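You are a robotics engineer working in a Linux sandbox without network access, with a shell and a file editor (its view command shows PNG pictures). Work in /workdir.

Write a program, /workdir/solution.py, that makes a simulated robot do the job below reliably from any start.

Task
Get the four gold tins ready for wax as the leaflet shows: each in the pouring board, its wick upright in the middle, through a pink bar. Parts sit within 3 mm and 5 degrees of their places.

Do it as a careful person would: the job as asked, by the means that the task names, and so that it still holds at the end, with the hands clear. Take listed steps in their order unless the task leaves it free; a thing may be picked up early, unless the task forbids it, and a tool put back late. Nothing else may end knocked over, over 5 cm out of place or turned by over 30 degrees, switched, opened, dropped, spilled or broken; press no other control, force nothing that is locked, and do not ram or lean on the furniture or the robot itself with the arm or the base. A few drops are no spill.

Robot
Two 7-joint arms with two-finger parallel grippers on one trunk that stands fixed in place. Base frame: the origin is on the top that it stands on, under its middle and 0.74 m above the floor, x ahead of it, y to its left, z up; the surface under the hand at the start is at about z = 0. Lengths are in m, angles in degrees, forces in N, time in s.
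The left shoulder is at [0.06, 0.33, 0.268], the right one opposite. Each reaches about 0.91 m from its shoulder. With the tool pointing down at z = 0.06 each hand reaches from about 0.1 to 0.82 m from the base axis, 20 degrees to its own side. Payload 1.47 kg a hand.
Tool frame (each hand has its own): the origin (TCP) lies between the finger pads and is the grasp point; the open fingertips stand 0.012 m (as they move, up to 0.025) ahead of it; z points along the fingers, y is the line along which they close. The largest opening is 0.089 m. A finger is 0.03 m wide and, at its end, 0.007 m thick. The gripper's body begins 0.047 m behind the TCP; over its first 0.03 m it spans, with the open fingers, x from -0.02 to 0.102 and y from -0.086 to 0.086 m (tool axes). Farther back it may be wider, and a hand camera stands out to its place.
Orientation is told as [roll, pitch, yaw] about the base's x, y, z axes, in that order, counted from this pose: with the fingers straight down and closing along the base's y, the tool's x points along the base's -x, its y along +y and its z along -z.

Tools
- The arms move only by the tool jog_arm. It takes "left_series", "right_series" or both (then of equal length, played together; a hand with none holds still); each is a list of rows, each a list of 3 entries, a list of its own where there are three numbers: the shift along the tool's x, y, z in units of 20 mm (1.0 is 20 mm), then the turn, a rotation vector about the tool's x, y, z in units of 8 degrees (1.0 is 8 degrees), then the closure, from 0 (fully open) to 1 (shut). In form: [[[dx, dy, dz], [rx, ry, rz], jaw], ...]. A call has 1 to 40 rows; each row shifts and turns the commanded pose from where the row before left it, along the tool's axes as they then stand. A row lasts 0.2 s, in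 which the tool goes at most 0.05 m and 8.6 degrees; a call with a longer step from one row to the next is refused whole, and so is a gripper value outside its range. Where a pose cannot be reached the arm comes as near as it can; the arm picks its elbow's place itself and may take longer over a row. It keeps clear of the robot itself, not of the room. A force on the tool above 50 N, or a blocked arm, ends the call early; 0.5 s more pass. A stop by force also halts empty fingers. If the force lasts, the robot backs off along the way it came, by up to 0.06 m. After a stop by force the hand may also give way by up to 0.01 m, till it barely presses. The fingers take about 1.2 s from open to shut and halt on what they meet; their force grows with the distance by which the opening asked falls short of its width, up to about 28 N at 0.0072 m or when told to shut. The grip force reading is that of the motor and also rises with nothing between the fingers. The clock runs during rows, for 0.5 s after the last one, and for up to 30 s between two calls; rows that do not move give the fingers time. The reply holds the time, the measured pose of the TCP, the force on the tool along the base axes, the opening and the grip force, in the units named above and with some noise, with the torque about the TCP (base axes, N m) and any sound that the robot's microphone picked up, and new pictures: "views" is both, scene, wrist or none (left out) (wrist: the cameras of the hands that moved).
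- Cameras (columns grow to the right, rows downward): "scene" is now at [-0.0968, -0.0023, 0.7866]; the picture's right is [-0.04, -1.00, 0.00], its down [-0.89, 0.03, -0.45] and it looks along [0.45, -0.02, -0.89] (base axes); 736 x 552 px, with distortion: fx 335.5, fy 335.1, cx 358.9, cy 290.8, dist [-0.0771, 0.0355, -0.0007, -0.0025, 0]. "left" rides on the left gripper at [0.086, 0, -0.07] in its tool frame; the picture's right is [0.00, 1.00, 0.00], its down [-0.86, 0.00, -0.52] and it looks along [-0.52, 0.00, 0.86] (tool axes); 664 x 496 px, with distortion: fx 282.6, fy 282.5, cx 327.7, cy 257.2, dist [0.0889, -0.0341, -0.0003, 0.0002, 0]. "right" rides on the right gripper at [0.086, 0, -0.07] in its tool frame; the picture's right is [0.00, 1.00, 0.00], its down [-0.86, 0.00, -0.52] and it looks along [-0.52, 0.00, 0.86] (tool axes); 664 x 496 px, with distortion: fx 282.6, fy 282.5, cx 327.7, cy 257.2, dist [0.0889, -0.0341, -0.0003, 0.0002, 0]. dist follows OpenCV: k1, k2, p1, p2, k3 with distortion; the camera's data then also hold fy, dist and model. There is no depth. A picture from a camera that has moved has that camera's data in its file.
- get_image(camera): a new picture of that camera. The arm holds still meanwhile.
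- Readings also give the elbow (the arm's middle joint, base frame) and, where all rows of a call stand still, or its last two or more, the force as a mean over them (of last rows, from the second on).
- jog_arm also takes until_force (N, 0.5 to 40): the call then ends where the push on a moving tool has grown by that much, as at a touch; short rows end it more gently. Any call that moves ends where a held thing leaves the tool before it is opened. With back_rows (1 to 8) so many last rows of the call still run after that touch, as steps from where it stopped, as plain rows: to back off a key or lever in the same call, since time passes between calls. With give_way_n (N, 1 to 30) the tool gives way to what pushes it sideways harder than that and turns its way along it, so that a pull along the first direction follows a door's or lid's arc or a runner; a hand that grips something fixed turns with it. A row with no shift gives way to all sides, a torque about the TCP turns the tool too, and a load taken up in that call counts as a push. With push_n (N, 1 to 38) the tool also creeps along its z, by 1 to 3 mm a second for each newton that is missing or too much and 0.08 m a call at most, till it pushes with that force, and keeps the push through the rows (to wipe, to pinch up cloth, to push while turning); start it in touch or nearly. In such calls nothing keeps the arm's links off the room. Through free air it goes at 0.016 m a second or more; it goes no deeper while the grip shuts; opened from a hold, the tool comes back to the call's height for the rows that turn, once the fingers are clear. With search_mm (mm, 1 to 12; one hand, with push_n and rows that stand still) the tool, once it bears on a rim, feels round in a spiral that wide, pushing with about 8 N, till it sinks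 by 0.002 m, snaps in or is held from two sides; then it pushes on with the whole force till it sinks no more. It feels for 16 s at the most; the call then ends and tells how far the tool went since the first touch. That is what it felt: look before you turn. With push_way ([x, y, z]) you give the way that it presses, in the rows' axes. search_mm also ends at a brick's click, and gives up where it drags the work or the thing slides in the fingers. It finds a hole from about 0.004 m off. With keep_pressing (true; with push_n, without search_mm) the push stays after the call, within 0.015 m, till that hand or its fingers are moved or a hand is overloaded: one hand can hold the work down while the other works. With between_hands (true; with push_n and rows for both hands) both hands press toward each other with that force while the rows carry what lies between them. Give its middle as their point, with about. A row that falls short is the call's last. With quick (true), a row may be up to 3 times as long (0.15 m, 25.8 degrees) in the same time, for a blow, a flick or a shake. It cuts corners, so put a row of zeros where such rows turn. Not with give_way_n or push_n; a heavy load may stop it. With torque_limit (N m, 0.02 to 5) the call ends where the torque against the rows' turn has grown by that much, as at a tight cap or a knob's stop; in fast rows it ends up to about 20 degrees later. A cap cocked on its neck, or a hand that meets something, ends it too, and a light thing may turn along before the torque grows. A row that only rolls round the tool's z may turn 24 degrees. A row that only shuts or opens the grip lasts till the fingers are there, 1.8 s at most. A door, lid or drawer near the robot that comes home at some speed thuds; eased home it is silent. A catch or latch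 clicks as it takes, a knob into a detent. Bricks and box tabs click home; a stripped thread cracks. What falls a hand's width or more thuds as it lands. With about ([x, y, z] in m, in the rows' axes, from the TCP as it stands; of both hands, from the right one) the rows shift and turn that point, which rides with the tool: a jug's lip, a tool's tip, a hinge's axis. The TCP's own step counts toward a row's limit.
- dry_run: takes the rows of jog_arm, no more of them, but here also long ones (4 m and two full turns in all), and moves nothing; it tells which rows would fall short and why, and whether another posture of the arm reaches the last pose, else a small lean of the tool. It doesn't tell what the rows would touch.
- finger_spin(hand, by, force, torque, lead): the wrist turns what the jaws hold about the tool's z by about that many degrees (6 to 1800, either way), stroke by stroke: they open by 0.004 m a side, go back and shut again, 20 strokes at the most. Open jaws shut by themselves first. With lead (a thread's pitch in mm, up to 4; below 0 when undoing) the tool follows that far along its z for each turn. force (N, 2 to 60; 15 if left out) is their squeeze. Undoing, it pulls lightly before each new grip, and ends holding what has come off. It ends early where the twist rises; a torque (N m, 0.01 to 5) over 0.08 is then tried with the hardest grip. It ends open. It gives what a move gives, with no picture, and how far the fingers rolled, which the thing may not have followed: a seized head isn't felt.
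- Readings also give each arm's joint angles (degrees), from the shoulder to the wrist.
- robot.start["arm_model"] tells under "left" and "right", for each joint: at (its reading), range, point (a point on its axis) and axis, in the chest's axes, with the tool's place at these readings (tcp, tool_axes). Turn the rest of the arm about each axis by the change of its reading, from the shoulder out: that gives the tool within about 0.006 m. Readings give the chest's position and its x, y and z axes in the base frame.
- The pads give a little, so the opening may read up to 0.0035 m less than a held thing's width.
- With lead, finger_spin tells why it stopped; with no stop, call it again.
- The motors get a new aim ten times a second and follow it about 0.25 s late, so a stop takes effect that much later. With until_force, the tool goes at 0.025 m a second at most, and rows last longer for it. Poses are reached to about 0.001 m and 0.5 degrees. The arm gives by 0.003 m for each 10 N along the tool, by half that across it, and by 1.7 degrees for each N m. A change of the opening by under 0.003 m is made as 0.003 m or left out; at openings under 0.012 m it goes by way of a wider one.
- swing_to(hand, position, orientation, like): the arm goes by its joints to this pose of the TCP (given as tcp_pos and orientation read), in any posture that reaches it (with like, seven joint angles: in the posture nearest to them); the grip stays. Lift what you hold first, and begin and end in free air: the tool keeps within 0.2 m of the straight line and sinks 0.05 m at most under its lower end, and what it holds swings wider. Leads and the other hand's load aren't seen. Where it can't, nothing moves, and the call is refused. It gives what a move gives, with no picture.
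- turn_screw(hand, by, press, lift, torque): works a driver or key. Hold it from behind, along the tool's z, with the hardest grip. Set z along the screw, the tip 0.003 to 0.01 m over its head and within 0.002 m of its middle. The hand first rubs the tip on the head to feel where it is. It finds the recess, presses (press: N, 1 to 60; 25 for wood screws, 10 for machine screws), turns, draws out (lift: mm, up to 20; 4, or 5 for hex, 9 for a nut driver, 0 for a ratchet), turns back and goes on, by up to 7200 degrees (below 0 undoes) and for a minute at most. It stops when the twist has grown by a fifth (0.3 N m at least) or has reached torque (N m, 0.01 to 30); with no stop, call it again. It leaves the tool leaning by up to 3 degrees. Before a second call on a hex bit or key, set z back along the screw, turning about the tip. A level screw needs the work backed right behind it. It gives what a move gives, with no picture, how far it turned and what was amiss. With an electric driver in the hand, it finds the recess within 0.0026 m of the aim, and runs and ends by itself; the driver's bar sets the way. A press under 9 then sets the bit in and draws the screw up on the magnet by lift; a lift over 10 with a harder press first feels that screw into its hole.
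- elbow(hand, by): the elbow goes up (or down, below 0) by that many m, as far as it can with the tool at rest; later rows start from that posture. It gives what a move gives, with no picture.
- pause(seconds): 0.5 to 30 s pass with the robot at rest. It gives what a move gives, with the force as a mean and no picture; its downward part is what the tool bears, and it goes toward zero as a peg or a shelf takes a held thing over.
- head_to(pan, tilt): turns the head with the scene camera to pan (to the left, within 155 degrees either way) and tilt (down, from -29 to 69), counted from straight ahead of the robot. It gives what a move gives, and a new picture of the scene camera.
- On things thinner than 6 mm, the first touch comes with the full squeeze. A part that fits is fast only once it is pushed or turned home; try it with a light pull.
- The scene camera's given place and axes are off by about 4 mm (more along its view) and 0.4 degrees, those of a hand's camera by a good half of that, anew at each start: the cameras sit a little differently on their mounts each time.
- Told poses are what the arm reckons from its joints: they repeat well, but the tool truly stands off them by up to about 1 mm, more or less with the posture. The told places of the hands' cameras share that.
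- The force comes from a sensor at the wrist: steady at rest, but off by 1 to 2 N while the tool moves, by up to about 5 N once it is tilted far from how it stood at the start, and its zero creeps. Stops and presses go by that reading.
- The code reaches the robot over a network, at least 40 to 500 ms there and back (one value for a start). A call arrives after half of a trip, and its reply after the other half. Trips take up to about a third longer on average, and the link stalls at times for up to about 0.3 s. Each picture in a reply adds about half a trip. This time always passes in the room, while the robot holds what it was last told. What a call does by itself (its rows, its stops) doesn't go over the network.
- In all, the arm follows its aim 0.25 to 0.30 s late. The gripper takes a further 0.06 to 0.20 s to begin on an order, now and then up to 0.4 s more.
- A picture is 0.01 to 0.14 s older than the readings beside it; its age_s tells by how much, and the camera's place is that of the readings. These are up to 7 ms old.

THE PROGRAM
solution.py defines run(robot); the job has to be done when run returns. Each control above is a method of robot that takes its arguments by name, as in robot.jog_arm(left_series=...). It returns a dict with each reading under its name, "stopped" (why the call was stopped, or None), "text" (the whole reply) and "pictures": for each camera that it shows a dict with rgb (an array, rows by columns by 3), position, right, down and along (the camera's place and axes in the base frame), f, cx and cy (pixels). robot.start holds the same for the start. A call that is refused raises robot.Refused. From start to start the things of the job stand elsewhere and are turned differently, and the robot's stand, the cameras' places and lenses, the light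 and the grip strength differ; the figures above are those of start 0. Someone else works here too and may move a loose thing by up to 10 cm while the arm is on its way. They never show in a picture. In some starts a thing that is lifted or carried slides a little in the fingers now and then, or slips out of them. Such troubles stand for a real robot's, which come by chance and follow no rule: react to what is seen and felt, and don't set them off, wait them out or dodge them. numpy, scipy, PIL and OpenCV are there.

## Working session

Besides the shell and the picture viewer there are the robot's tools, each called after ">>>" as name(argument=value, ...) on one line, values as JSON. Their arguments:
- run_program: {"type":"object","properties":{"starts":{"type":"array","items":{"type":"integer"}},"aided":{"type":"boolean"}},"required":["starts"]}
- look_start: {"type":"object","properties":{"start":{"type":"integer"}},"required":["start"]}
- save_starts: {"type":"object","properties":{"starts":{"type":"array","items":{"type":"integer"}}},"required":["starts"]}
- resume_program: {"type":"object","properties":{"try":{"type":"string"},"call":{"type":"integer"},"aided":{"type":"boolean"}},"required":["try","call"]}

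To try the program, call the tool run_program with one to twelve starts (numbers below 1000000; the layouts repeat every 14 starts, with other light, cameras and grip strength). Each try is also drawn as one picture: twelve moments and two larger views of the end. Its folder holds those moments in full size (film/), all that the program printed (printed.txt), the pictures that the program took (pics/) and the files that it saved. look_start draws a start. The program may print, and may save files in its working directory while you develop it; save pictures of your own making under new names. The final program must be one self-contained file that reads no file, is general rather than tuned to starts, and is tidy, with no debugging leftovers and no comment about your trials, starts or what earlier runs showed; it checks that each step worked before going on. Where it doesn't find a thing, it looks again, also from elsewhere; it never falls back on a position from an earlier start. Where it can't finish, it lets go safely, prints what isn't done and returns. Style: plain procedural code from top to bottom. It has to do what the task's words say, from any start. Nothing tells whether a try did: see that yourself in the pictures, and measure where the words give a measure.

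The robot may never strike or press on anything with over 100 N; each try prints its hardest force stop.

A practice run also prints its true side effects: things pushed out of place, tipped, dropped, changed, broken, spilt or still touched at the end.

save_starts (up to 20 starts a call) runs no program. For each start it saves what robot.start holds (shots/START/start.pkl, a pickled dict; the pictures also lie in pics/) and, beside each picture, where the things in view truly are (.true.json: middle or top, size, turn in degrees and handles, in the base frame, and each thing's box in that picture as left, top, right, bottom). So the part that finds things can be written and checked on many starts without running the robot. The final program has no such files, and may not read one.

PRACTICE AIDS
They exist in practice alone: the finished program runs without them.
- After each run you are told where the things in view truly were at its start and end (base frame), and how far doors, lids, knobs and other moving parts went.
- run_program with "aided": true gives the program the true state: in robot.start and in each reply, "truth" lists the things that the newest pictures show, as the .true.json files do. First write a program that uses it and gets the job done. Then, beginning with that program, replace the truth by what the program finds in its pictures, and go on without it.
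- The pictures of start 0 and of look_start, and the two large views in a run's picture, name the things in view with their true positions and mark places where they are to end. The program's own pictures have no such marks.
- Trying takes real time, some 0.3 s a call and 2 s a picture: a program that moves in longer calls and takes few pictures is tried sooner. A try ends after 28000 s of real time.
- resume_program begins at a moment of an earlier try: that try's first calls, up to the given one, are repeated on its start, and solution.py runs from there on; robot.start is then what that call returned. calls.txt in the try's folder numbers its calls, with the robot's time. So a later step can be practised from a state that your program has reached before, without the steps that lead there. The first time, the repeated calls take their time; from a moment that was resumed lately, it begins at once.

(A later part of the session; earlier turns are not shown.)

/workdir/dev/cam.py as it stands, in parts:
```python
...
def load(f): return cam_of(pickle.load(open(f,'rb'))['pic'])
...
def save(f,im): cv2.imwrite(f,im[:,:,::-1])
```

```bash
cd /workdir && for d in runs/006*; do echo == $d; grep -E "  grip|  over" $d/printed.txt | cut -c1-110 | sed -e 's/\[[-0-9., ]*$//' | paste - - | cut -c1-200; done | head -120
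```

```text
== runs/006_start1
52   grip 0.058 19.9 ([3.0, 1.0, 20.0], 11, 171.0)	60   over None 0.0556 ([5.0, -0.0, 21.0], 6, -41.0) [97.5, 19.8, -34.9, 120.2, -12.1, 34.7, -106.3]
77   grip 0.0556 22.4 ([2.0, 0.0, 20.0], 0, -88.0)	81   over None 0.0548 ([3.0, -0.0, 21.0], 1, -80.0) [56.7, 12.6, -7.2, 120.7, 11.2, 54.1, 41.1]
102   grip 0.056 22.6 ([1.0, -0.0, 20.0], 0, -30.0)	110   over None 0.0556 ([0.0, 1.0, 20.0], 0, 85.0) [64.6, 13.9, 3.9, 119.7, -1.1, 46.4, -111.6]
125   grip 0.056 22.6 ([-1.0, 0.0, 20.0], 0, -151.0)	130   over None 0.056 ([-1.0, 1.0, 20.0], 0, 89.0) [66.7, -0.9, -3.3, 139.0, 0.0, 41.9, -117.9]
153   grip 0.0028 20.5 ([10.0, -0.0, 38.0], 0, -95.0)	155   over None 0.0028 ([10.0, -0.0, 39.0], 0, -126.0) [-7.2, -8.2, 32.9, 136.5, 18.8, 67.2, 30.9]
171   grip 0.0028 19.9 ([4.0, -0.0, 39.0], 0, -93.0)	174   over None 0.0028 ([4.0, 0.0, 38.0], 0, -99.0) [2.0, -3.4, 39.5, 132.5, 12.9, 56.1, 49.6]
190   grip 0.0028 19.8 ([-0.0, -0.0, 40.0], 0, -96.0)	195   over None 0.0028 ([-0.0, -0.0, 40.0], 0, 176.0) [1.0, -49.8, 45.3, 159.8, 36.7, 65.2, 92.5]
211   grip 0.0028 20.0 ([-0.0, 0.0, 39.0], 0, -89.0)	212   over stopped in row 4 (right hand): the held thing left the tool; the commanded pose is now the measured
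228   grip 0.0028 20.3 ([0.0, 0.0, 40.0], 0, -82.0)	232   over None 0.0028 ([-0.0, 0.0, 40.0], 0, -13.0) [24.0, -21.5, 33.4, 148.3, 15.2, 51.0, 31.5]
251   grip 0.072 22.4 ([0.0, -0.0, 16.0], 0, -105.0)	255   over None 0.072 ([1.0, 0.0, 16.0], 0, -91.0) [22.4, -2.6, 6.2, 135.4, 11.1, 65.0, 23.4]
272   grip 0.072 22.1 ([-0.0, -0.0, 14.0], 0, -93.0)	276   over None 0.072 ([1.0, 0.0, 13.0], 0, -91.0) [33.4, 1.0, 9.3, 132.2, 8.4, 54.4, 38.2]
293   grip 0.072 22.7 ([1.0, 0.0, 15.0], 0, 119.0)	297   over None 0.072 ([0.0, 1.0, 16.0], 0, 89.0) [39.8, -33.6, 8.2, 163.9, 5.9, 49.7, 43.8]
315   grip 0.0728 22.4 ([0.0, -1.0, 14.0], 5, -11.0)	320   over None 0.0728 ([0.0, -1.0, 15.0], 5, 89.0) [93.4, -19.0, -36.0, 149.9, -15.3, 46.4, -109.0]
== runs/006_start10
60   grip 0.0547 20.7 ([2.0, 0.0, 18.0], 1, 38.0)	66   over None 0.0547 ([1.0, 0.0, 19.0], 1, -78.0) [79.4, 45.6, -24.4, 73.0, 10.2, 70.9, -55.1]
86   grip 0.056 19.8 ([1.0, 0.0, 20.0], 0, 57.0)	91   over None 0.0557 ([3.0, 0.0, 19.0], 1, 153.0) [55.7, 23.6, -5.6, 107.3, 15.5, 45.4, 107.9]
114   grip 0.056 20.2 ([0.0, -0.0, 20.0], 0, -88.0)	121   over None 0.056 ([1.0, 1.0, 20.0], 0, 83.0) [70.1, 23.9, -3.7, 105.5, 1.9, 50.8, -121.2]
140   grip 0.0553 20.4 ([-0.0, -0.0, 18.0], 7, 47.0)	143   over stopped in row 12 (left hand): the held thing left the tool; the commanded pose is now the measured
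165   grip 0.0557 19.8 ([-0.0, 0.0, 21.0], 0, 54.0)	169   over None 0.0557 ([-1.0, 0.0, 21.0], 0, 68.0) [75.0, 13.3, -16.6, 121.3, 5.4, 46.0, -72.0]
195   grip 0.0029 17.8 ([3.0, 0.0, 39.0], 0, -95.0)	198   over None 0.0029 ([3.0, 1.0, 40.0], 0, -127.0) [-12.1, -18.8, 26.5, 146.3, 18.8, 58.4, 38.9]
217   grip 0.0029 18.1 ([0.0, 0.0, 39.0], 0, -90.0)	222   over None 0.0029 ([1.0, 1.0, 40.0], 0, 178.0) [-11.2, -9.9, 41.2, 138.4, 8.6, 49.4, 91.0]
239   grip 0.0029 17.6 ([1.0, 1.0, 39.0], 0, -99.0)	243   over None 0.0029 ([0.0, 0.0, 40.0], 0, -26.0) [24.2, -38.1, 10.8, 162.5, 7.9, 55.2, -9.8]
263   grip 0.0029 17.7 ([-1.0, -0.0, 38.0], 0, -99.0)	267   over None 0.0029 ([-0.0, -0.0, 41.0], 1, -28.0) [2.7, -22.5, 39.6, 147.5, 18.6, 51.8, 80.2]
287   grip 0.0724 20.5 ([4.0, -0.0, 20.0], 5, -22.0)	290   over stopped in row 8 (right hand): the held thing left the tool; the commanded pose is now the measured
307   grip 0.072 20.7 ([0.0, -0.0, 13.0], 0, -95.0)	312   over None 0.072 ([-0.0, -0.0, 13.0], 0, -112.0) [13.3, -19.5, 7.3, 153.9, 3.3, 45.6, 39.8]
330   grip 0.072 20.2 ([0.0, -0.0, 14.0], 0, -95.0)	335   over None 0.072 ([1.0, 1.0, 14.0], 0, -111.0) [19.9, -5.2, 10.7, 140.1, 1.5, 45.2, 51.2]
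353   grip 0.0728 20.7 ([-0.0, -1.0, 14.0], 5, -35.0)	358   over None 0.0724 ([-0.0, 1.0, 15.0], 3, 67.0) [25.8, -34.9, 9.5, 164.7, 7.2, 49.9, 51.3]
== runs/006_start11
55   grip 0.0547 18.3 ([1.0, -0.0, 19.0], 0, 111.0)	61   over None 0.0547 ([2.0, 0.0, 21.0], 1, 95.0) [67.0, 25.2, -9.3, 102.5, 13.9, 59.2, 44.6]
78   grip 0.0558 17.5 ([3.0, -0.0, 20.0], 0, -90.0)	82   over None 0.0558 ([2.0, -0.0, 21.0], 0, -66.0) [46.7, 13.0, 5.8, 120.0, 7.2, 54.5, 41.7]
101   grip 0.0558 17.9 ([-0.0, -0.0, 20.0], 0, -90.0)	108   over None 0.0558 ([-0.0, -0.0, 20.0], 0, 84.0) [47.6, 14.1, 24.5, 120.9, -8.0, 46.4, -33.9]
124   grip 0.0547 18.0 ([0.0, -1.0, 18.0], 3, 127.0)	128   over None 0.0547 ([-0.0, 0.0, 19.0], 3, 88.0) [57.3, -1.6, 8.4, 139.6, 0.2, 41.7, -105.5]
151   grip 0.0027 19.5 ([10.0, -0.0, 38.0], 0, -90.0)	152   over stopped in row 4 (right hand): the held thing left the tool; the commanded pose is now the measured
170   grip 0.0027 19.8 ([11.0, -1.0, 37.0], 0, -98.0)	175   over None 0.0027 ([11.0, -0.0, 37.0], 0, 178.0) [-23.9, -34.1, 44.0, 153.1, 47.9, 66.3, 54.6]
192   grip 0.0027 20.1 ([4.0, 0.0, 39.0], 0, -88.0)	199   over None 0.0027 ([5.0, -1.0, 39.0], 0, 83.0) [34.9, -14.8, 15.3, 147.1, -6.3, 41.5, -119.3]
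219   grip 0.0027 19.6 ([-0.0, 0.0, 39.0], 0, -93.0)	224   over None 0.0027 ([-1.0, 0.0, 39.0], 0, 4.0) [23.5, -45.5, 27.8, 163.9, 22.2, 60.3, -36.9]
244   grip 0.0027 20.1 ([0.0, 0.0, 39.0], 0, -94.0)	248   over None 0.0027 ([-0.0, 0.0, 39.0], 0, -147.0) [14.8, -28.4, 43.9, 150.0, 24.3, 53.6, -13.9]
270   grip 0.0724 17.6 ([3.0, -0.0, 19.0], 5, -81.0)	274   over None 0.0724 ([3.0, -0.0, 19.0], 5, -96.0) [1.1, -9.1, 26.3, 140.8, 16.0, 65.7, 23.7]
291   grip 0.0721 18.1 ([-1.0, 0.0, 14.0], 0, -88.0)	298   over None 0.0721 ([-0.0, -1.0, 15.0], 1, 84.0) [53.2, -11.2, -3.1, 148.4, -14.8, 38.0, -112.5]
320   grip 0.0721 17.5 ([-1.0, 1.0, 15.0], 0, -88.0)	326   over None 0.0721 ([0.0, -1.0, 15.0], 0, 84.0) [61.6, -39.5, -12.1, 167.4, -9.9, 51.8, -116.0]
352   grip 0.0721 17.8 ([1.0, 0.0, 17.0], 0, -90.0)	357   over None 0.0721 ([1.0, 0.0, 19.0], 0, -96.0) [7.9, -28.0, 52.0, 150.8, 28.4, 51.1, 43.6]
== runs/006_start12
54   grip 0.0562 19.8 ([2.0, -0.0, 19.0], 0, -86.0)	58   over stopped in row 17 (left hand): the held thing left the tool; the commanded pose is now the measured 
74   grip 0.0562 20.4 ([2.0, 0.0, 20.0], 0, -86.0)	79   over None 0.0562 ([2.0, 0.0, 21.0], 0, -133.0) [65.9, 33.2, -11.4, 89.9, 1.0, 65.8, -32.8]
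94   grip 0.0554 15.8 ([1.0, 0.0, 20.0], 0, -112.0)	97   over None 0.0547 ([1.0, -0.0, 20.0], 0, -175.0) [68.4, 13.8, -20.3, 121.0, 6.2, 46.2, -118.4]
113   grip 0.0562 19.3 ([-0.0, 1.0, 19.0], 0, -86.0)	120   over None 0.0562 ([-0.0, -0.0, 19.0], 0, 92.0) [67.9, 18.0, -4.7, 114.0, 2.5, 48.0, -116.2]
136   grip 0.0562 19.3 ([-1.0, 1.0, 20.0], 1, -78.0)	139   over stopped in row 13 (left hand): the held thing left the tool; the commanded pose is now the measured
155   grip 0.0562 19.1 ([1.0, -0.0, 19.0], 0, 178.0)	160   over None 0.0562 ([0.0, -0.0, 20.0], 0, 92.0) [54.1, 3.8, 4.4, 133.0, -0.4, 43.2, -118.9]
181   grip 0.0029 23.5 ([5.0, 0.0, 39.0], 0, -97.0)	185   over None 0.0029 ([5.0, 0.0, 39.0], 0, -170.0) [-12.0, -12.5, 36.8, 140.8, 22.2, 52.4, 67.7]
199   grip 0.0029 23.8 ([1.0, -0.0, 39.0], 0, -96.0)	202   over None 0.0029 ([1.0, 0.0, 39.0], 0, -139.0) [-18.6, -0.5, 60.2, 130.6, 0.8, 50.0, 114.1]
220   grip 0.0029 23.8 ([0.0, 0.0, 39.0], 0, -85.0)	223   over None 0.0029 ([0.0, -0.0, 39.0], 0, -173.0) [2.5, -34.5, 36.5, 155.8, 24.3, 55.6, 77.5]
239   grip 0.0029 23.7 ([0.0, -0.0, 39.0], 0, -90.0)	243   over None 0.0029 ([-0.0, 0.0, 39.0], 0, 2.0) [43.5, -13.7, 7.7, 144.8, 2.6, 48.7, -87.8]
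266   grip 0.072 20.0 ([-1.0, 1.0, 14.0], 0, -90.0)	270   over None 0.072 ([-1.0, 1.0, 15.0], 0, -88.0) [27.4, -8.4, 3.3, 143.5, 0.3, 44.7, 28.2]
286   grip 0.072 19.8 ([0.0, 0.0, 15.0], 0, -84.0)	290   over None 0.072 ([-0.0, -0.0, 15.0], 0, -87.0) [35.7, 1.6, 5.9, 132.5, 0.1, 45.9, 39.4]
== runs/006_start13
54   grip 0.056 25.8 ([3.0, 0.0, 19.0], 0, 66.0)	63   over None 0.056 ([5.0, -0.0, 19.0], 0, -149.0) [113.5, 30.2, -49.5, 115.2, 10.4, 32.9, -131.5]
82   grip 0.056 26.5 ([2.0, 0.0, 20.0], 0, -78.0)	88   over None 0.056 ([3.0, -1.0, 20.0], 0, 31.0) [57.9, 11.7, -4.4, 124.8, 14.3, 38.2, 118.8]
106   grip 0.0557 25.9 ([0.0, 0.0, 19.0], 0, 163.0)	111   over None 0.0557 ([1.0, -0.0, 19.0], 0, 76.0) [114.0, 23.3, -46.2, 115.2, 22.0, 50.2, -123.2]
128   grip 0.0548 25.8 ([0.0, -0.0, 19.0], 10, 5.0)	132   over None 0.0548 ([-2.0, 1.0, 20.0], 10, 72.0) [112.1, 5.7, -48.0, 133.2, 6.0, 43.0, -14.2]
157   grip 0.0029 24.6 ([9.0, 0.0, 38.0], 0, -94.0)	163   over None 0.0029 ([8.0, 0.0, 38.0], 1, 42.0) [42.2, -34.8, -0.3, 163.9, -26.7, 47.2, -91.6]
185   grip 0.0029 23.7 ([5.0, 0.0, 38.0], 0, -94.0)	191   over None 0.0029 ([5.0, 1.0, 39.0], 1, 56.0) [47.6, -16.8, -3.1, 149.2, -13.5, 42.8, -111.7]
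212   grip 0.0029 23.7 ([-0.0, 0.0, 39.0], 0, -90.0)	216   over None 0.0029 ([-0.0, 1.0, 39.0], 0, 1.0) [40.5, -45.0, 5.9, 166.6, 4.9, 58.6, -49.0]
238   grip 0.0029 24.2 ([0.0, 0.0, 39.0], 0, -85.0)	242   over None 0.0029 ([1.0, 0.0, 39.0], 0, -159.0) [28.1, -24.6, 26.5, 151.8, 13.6, 51.3, -2.1]
264   grip 0.0725 25.9 ([1.0, -0.0, 19.0], 5, -132.0)	268   over None 0.0725 ([1.0, -1.0, 19.0], 5, -104.0) [12.7, -12.0, 8.6, 144.6, 14.4, 64.6, 26.6]
285   grip 0.0719 26.4 ([1.0, -0.0, 13.0], 0, -90.0)	292   over None 0.0719 ([0.0, 0.0, 14.0], 1, 76.0) [63.8, -14.6, -20.1, 150.2, -20.7, 39.8, -106.2]
314   grip 0.0719 26.0 ([-1.0, 0.0, 15.0], 0, -90.0)	321   over None 0.0719 ([-1.0, -0.0, 16.0], 0, 76.0) [69.6, -45.7, -25.9, 168.4, -22.2, 56.2, -102.2]
346   grip 0.0168 20.9 ([0.0, 0.0, 25.0], 5, 13.0)	354   over None 0.0168 ([1.0, -0.0, 25.0], 5, -105.0) [40.8, -21.4, 13.9, 153.2, 6.6, 47.9, -26.5]
== runs/006_start2
56   grip 0.0547 20.5 ([1.0, -0.0, 19.0], 1, 24.0)	62   over None 0.0547 ([2.0, 1.0, 19.0], 1, 14.0) [76.8, 44.0, -33.1, 78.4, 32.0, 72.4, 40.1]
82   grip 0.0554 21.0 ([1.0, 1.0, 19.0], 0, -11.0)	86   over None 0.0554 ([1.0, 1.0, 19.0], 0, -28.0) [60.0, 24.6, -12.5, 103.6, 14.8, 59.4, 42.0]
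104   grip 0.0562 20.5 ([-1.0, -1.0, 19.0], 0, 169.0)	110   over None 0.0562 ([-1.0, -1.0, 20.0], 0, 94.0) [85.9, 27.8, -23.5, 101.8, 13.8, 53.0, -121.7]
130   grip 0.0562 20.4 ([-0.0, 1.0, 20.0], 10, -92.0)	139   over None 0.0562 ([-1.0, 0.0, 20.0], 11, 92.0) [74.5, 11.7, -13.6, 123.4, 3.6, 45.0, -74.4]
163   grip 0.0029 18.1 ([5.0, 0.0, 40.0], 0, -93.0)	165   over stopped in row 4 (right hand): the held thing left the tool; the commanded pose is now the measured
184   grip 0.0029 17.7 ([5.0, 0.0, 39.0], 0, -100.0)	187   over None 0.0029 ([5.0, 0.0, 40.0], 0, -83.0) [15.0, -6.5, 9.1, 135.7, -0.4, 60.8, -7.9]
205   grip 0.0029 17.7 ([-1.0, 0.0, 39.0], 0, -86.0)	208   over None 0.0029 ([-0.0, 0.0, 39.0], 1, -83.0) [14.3, -6.8, 21.7, 137.4, 3.2, 48.4, 46.7]
224   grip 0.0029 17.1 ([-0.0, -1.0, 39.0], 0, -86.0)	228   over None 0.0029 ([-0.0, 0.0, 39.0], 0, 6.0) [27.5, -34.6, 3.2, 160.8, 2.3, 53.8, -3.2]
245   grip 0.0029 18.0 ([-0.0, 0.0, 39.0], 0, -10.0)	249   over None 0.0029 ([-1.0, -0.0, 40.0], 0, -28.0) [7.1, -26.4, 37.8, 150.5, 20.1, 52.7, 102.1]
267   grip 0.0169 15.0 ([0.0, -0.0, 24.0], 0, 148.0)	273   over None 0.0169 ([-0.0, -0.0, 25.0], 0, -88.0) [40.7, -10.1, -12.2, 142.4, -13.8, 52.5, -54.2]
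294   grip 0.072 20.4 ([-1.0, -0.0, 14.0], 0, -90.0)	298   over None 0.072 ([-0.0, 1.0, 15.0], 0, -88.0) [32.3, -3.8, 3.8, 138.9, 0.4, 44.7, 33.6]
316   grip 0.072 20.8 ([0.0, -1.0, 15.0], 0, -90.0)	320   over None 0.072 ([1.0, 1.0, 14.0], 0, -88.0) [35.1, -31.5, -4.6, 162.9, -3.4, 48.7, 31.4]
339   grip 0.0727 20.7 ([0.0, -0.0, 15.0], 5, -34.0)	344   over None 0.0727 ([0.0, 1.0, 14.0], 5, -88.0) [42.9, -18.2, 2.5, 152.8, 1.0, 45.4, 42.7]
== runs/006_start7
62   grip 0.0554 18.4 ([3.0, 0.0, 19.0], 0, 15.0)	67   over None 0.0554 ([4.0, -0.0, 20.0], 0, 4.0) [58.1, 23.2, -3.8, 105.6, 13.8, 54.8, 65.2]
84   grip 0.0554 19.1 ([2.0, -0.0, 20.0], 0, -77.0)	88   over None 0.0554 ([3.0, -1.0, 21.0], 0, -41.0) [37.3, 8.2, 14.8, 127.6, 9.6, 48.2, 64.3]
103   grip 0.0562 18.0 ([0.0, -0.0, 19.0], 0, 94.0)	108   over None 0.0562 ([-0.0, 0.0, 19.0], 0, 109.0) [71.3, 18.8, -3.1, 112.8, 1.6, 48.3, -48.8]
127   grip 0.0562 19.2 ([-0.0, -1.0, 21.0], 0, 7.0)	132   over stopped in row 20 (left hand): the held thing left the tool; the commanded pose is now the measured
148   grip 0.0562 18.6 ([-1.0, 0.0, 20.0], 0, -126.0)	153   over None 0.0562 ([-1.0, 1.0, 20.0], 0, 110.0) [64.0, 2.8, 3.8, 134.4, 0.0, 42.5, -93.0]
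175   grip 0.0029 20.8 ([10.0, -0.0, 37.0], 0, -91.0)	179   over None 0.0029 ([10.0, 0.0, 37.0], 0, -88.0) [-10.6, -1.6, 42.3, 130.0, 5.5, 70.8, 9.8]
196   grip 0.0029 21.1 ([5.0, -0.0, 39.0], 0, -91.0)	200   over None 0.0029 ([4.0, 0.0, 39.0], 0, -102.0) [-0.9, -6.1, 45.4, 133.8, 12.5, 59.0, 32.7]
219   grip 0.0029 20.9 ([1.0, -0.0, 38.0], 0, -87.0)	223   over None 0.0029 ([0.0, 0.0, 41.0], 0, -20.0) [32.9, -39.6, 8.1, 163.6, 6.5, 55.8, -58.3]
245   grip 0.0029 20.8 ([0.0, 1.0, 38.0], 0, -83.0)	249   over None 0.0029 ([0.0, 1.0, 38.0], 0, -109.0) [34.7, -29.1, 23.6, 155.5, 13.9, 52.4, -47.6]
270   grip 0.072 19.0 ([1.0, -0.0, 14.0], 0, -90.0)	274   over None 0.072 ([0.0, -0.0, 15.0], 0, -71.0) [14.4, -7.8, 18.5, 140.7, 6.1, 56.5, 10.2]
291   grip 0.072 18.5 ([-0.0, 0.0, 14.0], 0, -90.0)	295   over None 0.072 ([-0.0, 0.0, 15.0], 0, -71.0) [24.1, -8.4, 24.7, 142.9, 5.1, 44.9, 25.7]
310   grip 0.0727 18.7 ([1.0, -1.0, 14.0], 5, 33.0)	314   over None 0.072 ([0.0, 0.0, 15.0], 2, 109.0) [27.0, -37.9, 15.3, 165.8, 11.9, 51.6, 12.7]
== runs/006_start8
52   grip 0.0559 27.6 ([3.0, -0.0, 20.0], 0, -59.0)	57   over None 0.0556 ([2.0, -0.0, 19.0], 0, -177.0) [68.5, 35.1, -16.0, 87.6, 4.7, 67.2, -30.4]
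73   grip 0.0556 27.5 ([2.0, -0.0, 20.0], 0, 113.0)	78   over None 0.0556 ([3.0, -1.0, 20.0], 0, 157.0) [50.2, 17.3, -4.5, 114.0, 11.1, 55.6, 45.8]
98   grip 0.0556 27.6 ([1.0, 0.0, 19.0], 0, -90.0)	105   over None 0.0556 ([-0.0, -0.0, 19.0], 0, 97.0) [51.7, 20.7, 12.7, 110.2, -5.8, 49.5, -45.4]
120   grip 0.0559 27.0 ([-1.0, 0.0, 20.0], 0, -133.0)	125   over None 0.0556 ([-1.0, 1.0, 20.0], 0, 103.0) [51.3, 5.3, 8.1, 131.2, -0.8, 43.4, -113.0]
147   grip 0.0027 24.8 ([5.0, -0.0, 38.0], 0, -96.0)	150   over None 0.0027 ([5.0, 0.0, 39.0], 0, -59.0) [-7.4, -3.8, 38.8, 132.0, -1.3, 60.1, -20.2]
166   grip 0.0027 24.7 ([-0.0, -1.0, 39.0], 0, -96.0)	169   over None 0.0027 ([-1.0, -0.0, 39.0], 0, -88.0) [-28.2, -4.0, 69.4, 131.9, 4.9, 49.6, 60.6]
186   grip 0.0027 24.4 ([0.0, 0.0, 39.0], 0, -97.0)	188   over None 0.0027 ([0.0, -0.0, 40.0], 0, -104.0) [-1.1, -35.2, 37.7, 155.7, 25.1, 56.2, 9.5]
206   grip 0.0027 24.7 ([1.0, -0.0, 39.0], 0, -90.0)	210   over None 0.0027 ([1.0, -1.0, 39.0], 0, -128.0) [-1.5, -24.4, 50.5, 145.5, 23.5, 52.9, 24.8]
230   grip 0.0721 27.4 ([1.0, 0.0, 13.0], 0, -90.0)	233   over None 0.0721 ([0.0, 0.0, 14.0], 0, -83.0) [2.2, -8.5, 27.5, 142.8, 5.7, 45.0, 18.5]
248   grip 0.0721 26.9 ([-0.0, -0.0, 14.0], 0, -164.0)	253   over None 0.0721 ([-0.0, 0.0, 14.0], 0, -83.0) [2.8, 0.9, 39.0, 133.6, -0.7, 45.7, 35.3]
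269   grip 0.0729 27.4 ([-1.0, -1.0, 15.0], 5, -53.0)	275   over None 0.0721 ([-1.0, -0.0, 17.0], 0, 97.0) [9.7, -29.2, 28.3, 158.6, 18.1, 48.8, 15.3]
```

```bash
cd /workdir && cat dev/sheet.py; ls runs/006_start10 | head -100 | tr '\n' ' '; ls runs/006_start10/pics | head -5
```

```text
import sys,numpy as np
from PIL import Image
out=sys.argv[1]; names=sys.argv[2:]
cols=2 if len(names)<=4 else 3
W=Image.new('RGB',(664*cols,496*((len(names)+cols-1)//cols)))
for j,n in enumerate(names):
    im=Image.open(n if n.endswith('.png') else n+'.png').convert('RGB')
    if im.size==(664,496): im=im.rotate(180)
    im=Image.fromarray((255*(np.array(im)/255.)**0.7).astype(np.uint8))
    W.paste(im.resize((664,496)),((j%cols)*664,(j//cols)*496))
W.save(out)
001_left_cal.pkl 002_left_cal.pkl 003_left_cal.pkl 004_left_park.pkl 005_right_cal.pkl 006_right_cal.pkl 007_right_cal.pkl 008_right_park.pkl 009_scene_all.pkl 010_left_survey.pkl 011_left_hover_tin.pkl 012_left_grip_tin.pkl 013_left_over_tin.pkl 014_left_done_tin.pkl 015_left_survey.pkl 016_left_hover_tin.pkl 017_left_grip_tin.pkl 018_left_over_tin.pkl 019_left_done_tin.pkl 020_left_survey.pkl 021_left_hover_tin.pkl 022_left_grip_tin.pkl 023_left_over_tin.pkl 024_left_done_tin.pkl 025_left_survey.pkl 026_left_hover_tin.pkl 027_left_grip_tin.pkl 028_left_over_tin.pkl 029_left_lost.pkl 030_scene_lost.pkl 031_left_survey.pkl 032_left_hover_tin.pkl 033_left_grip_tin.pkl 034_left_over_tin.pkl 035_left_done_tin.pkl 036_left_check_tin.pkl 037_right_survey.pkl 038_right_hover_wick.pkl 039_right_grip_wick.pkl 040_right_over_wick.pkl 041_right_done_wick.pkl 042_right_survey.pkl 043_right_hover_wick.pkl 044_right_grip_wick.pkl 045_right_over_wick.pkl 046_right_done_wick.pkl 047_right_survey.pkl 048_right_hover_wick.pkl 049_right_grip_wick.pkl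 050_right_over_wick.pkl 051_right_done_wick.pkl 052_right_survey.pkl 053_right_hover_wick.pkl 054_right_grip_wick.pkl 055_right_over_wick.pkl 056_right_done_wick.pkl 057_right_check_wick.pkl 058_right_survey.pkl 059_right_hover_bar.pkl 060_right_grip_bar.pkl 061_right_over_bar.pkl 062_right_lost.pkl 063_scene_lost.pkl 064_right_survey.pkl 065_right_hover_bar.pkl 066_right_grip_bar.pkl 067_right_over_bar.pkl 068_right_done_bar.pkl 069_right_survey.pkl 070_right_hover_bar.pkl 071_right_grip_bar.pkl 072_right_over_bar.pkl 073_right_done_bar.pkl 074_right_survey.pkl 075_right_hover_bar.pkl 076_right_grip_bar.pkl 077_right_over_bar.pkl 078_right_done_bar.pkl 079_right_survey.pkl 080_right_check_bar.pkl 081_scene_end.pkl calls.txt film film.png pics printed.txt solution.py 000_left.json
000_left.png
000_right.json
000_right.png
000_scene.json
```

```bash
cd /workdir && cat > dev/psheet.py <<'E'
import sys,pickle,numpy as np
from PIL import Image
out=sys.argv[1]; names=sys.argv[2:]
cols=2 if len(names)<=4 else 3
W=Image.new('RGB',(664*cols,496*((len(names)+cols-1)//cols)))
for j,n in enumerate(names):
    im=Image.fromarray(pickle.load(open(n,'rb'))['pic']['rgb'])
    if im.size==(664,496): im=im.rotate(180)
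    im=Image.fromarray((255*(np.array(im)/255.)**0.8).astype(np.uint8))
    W.paste(im.resize((664,496)),((j%cols)*664,(j//cols)*496))
W.save(out)
E
d=runs/006_start10; python dev/psheet.py /tmp/a.png $d/001* $d/015* $d/016* $d/018* $d/009* $d/036*;  python dev/psheet.py /tmp/b.png $d/037* $d/043* $d/045* $d/070* $d/072* $d/080*
```

```text
(no output)
```

View /tmp/a.png

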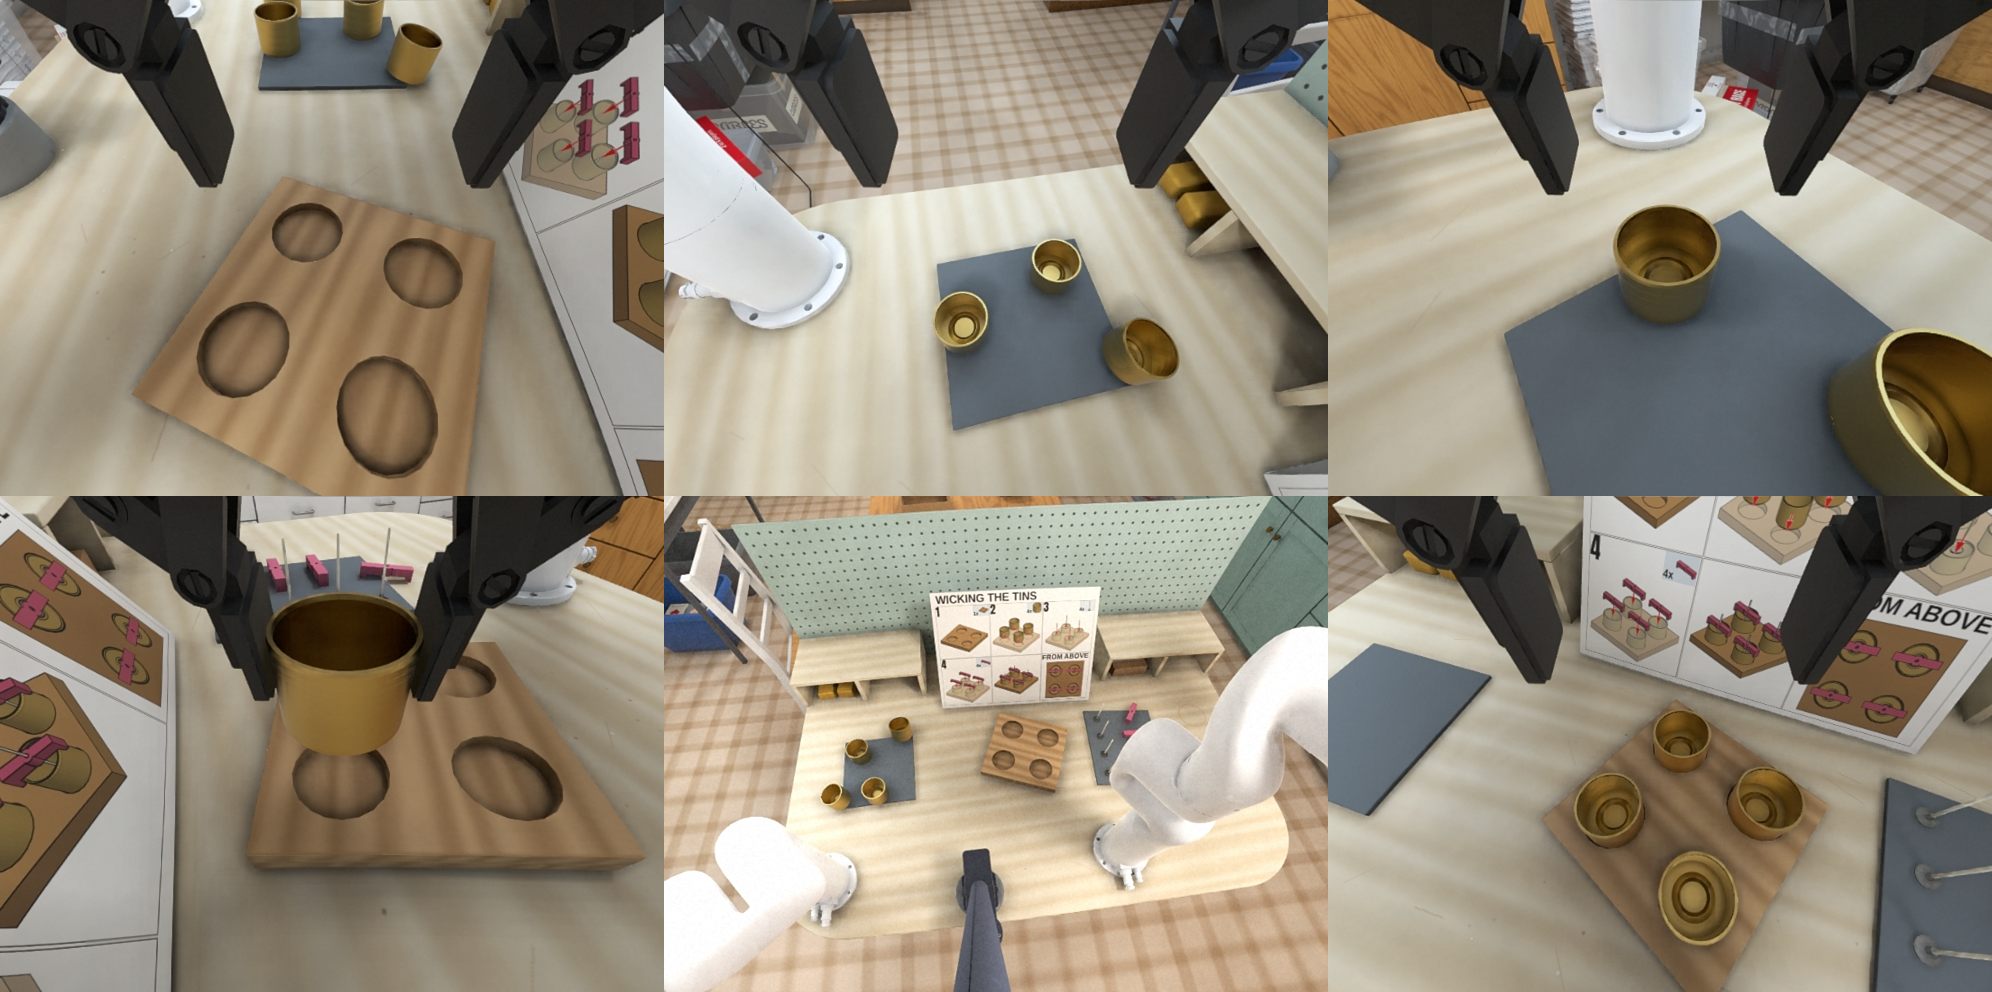

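View /tmp/b.png

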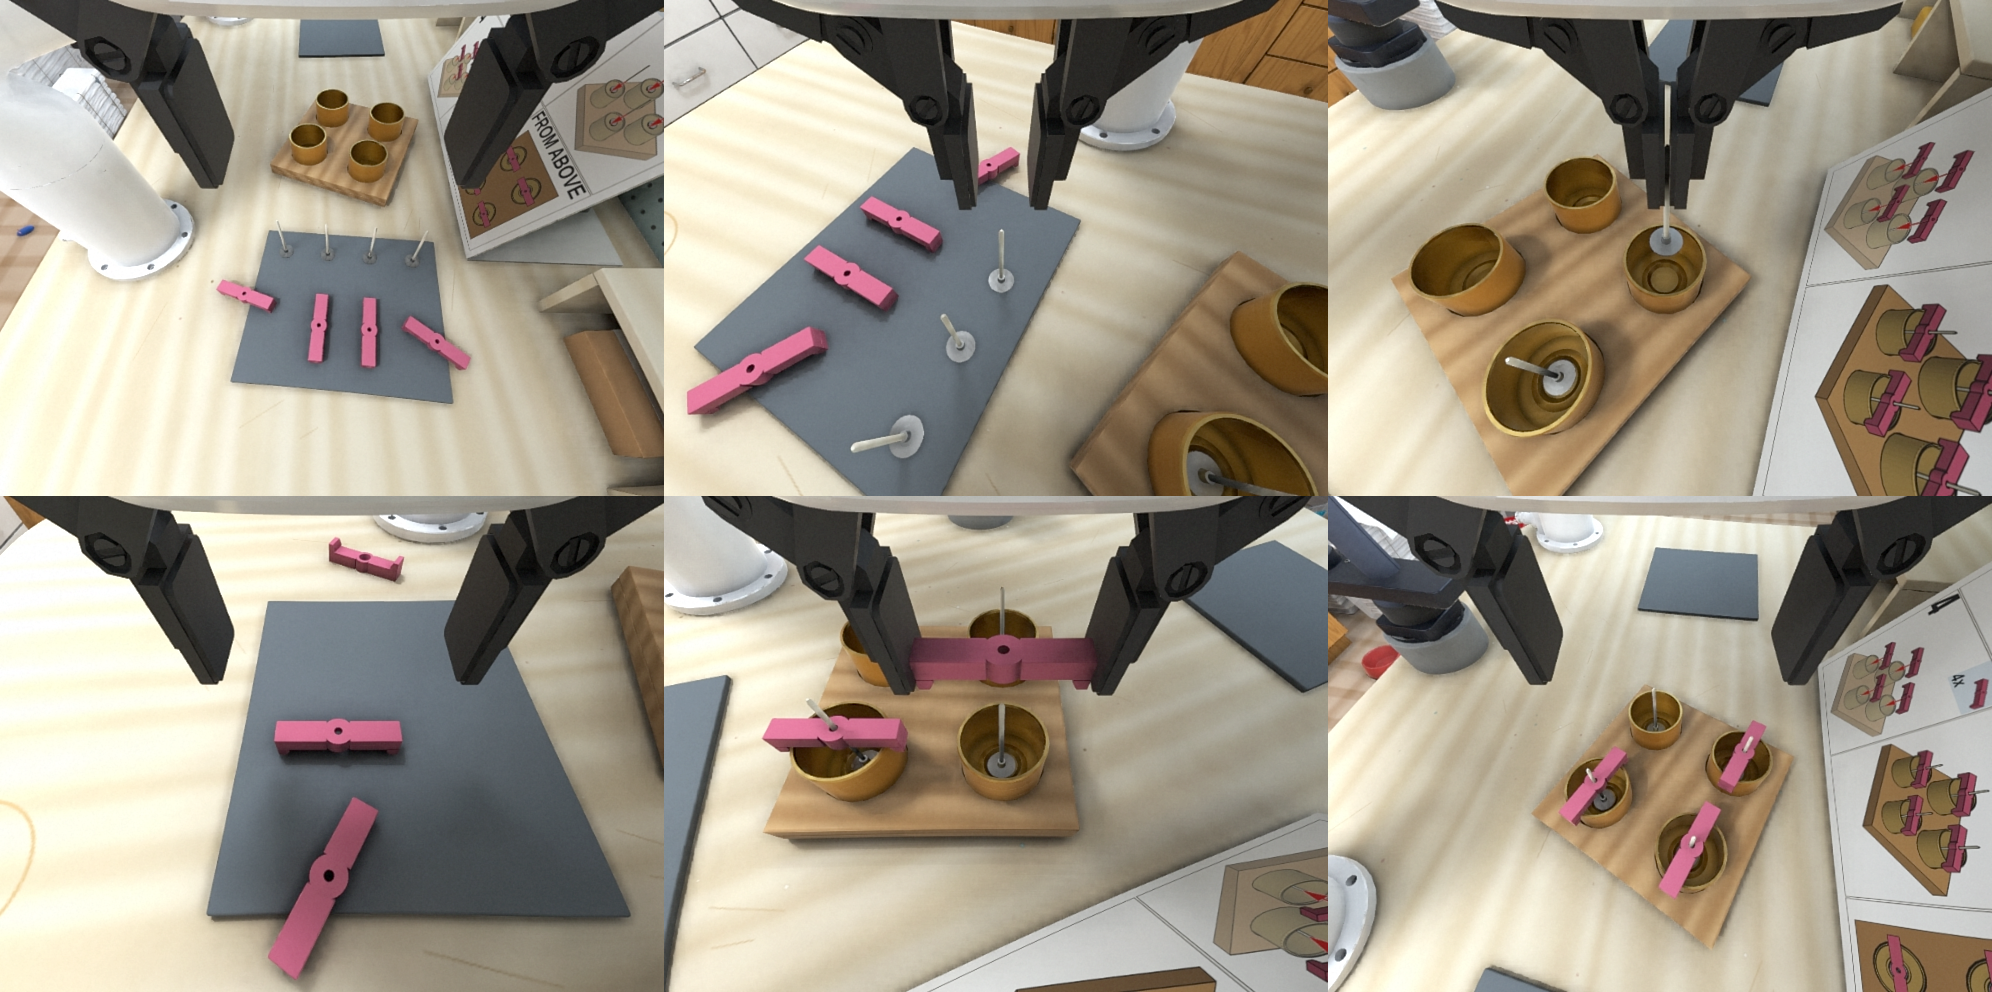

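```bash
cd /workdir && cat > /tmp/m.py <<'E'
import sys,pickle,glob,numpy as np
from PIL import Image
runs=sorted(glob.glob('runs/00[56]*'))
W=Image.new('RGB',(398*5,298*6))
j=0
for r in runs:
    for pat in ('*left_cal*','*right_hover_wick*','*right_check_bar*'):
        n=sorted(glob.glob(r+'/'+pat))[0]
        im=Image.fromarray(pickle.load(open(n,'rb'))['pic']['rgb']).rotate(180)
        W.paste(im.resize((398,298)),((j%5)*398,(j//5)*298)); j+=1
W.save('/tmp/a.png')
E
python /tmp/m.py
```

```text
(no output)
```

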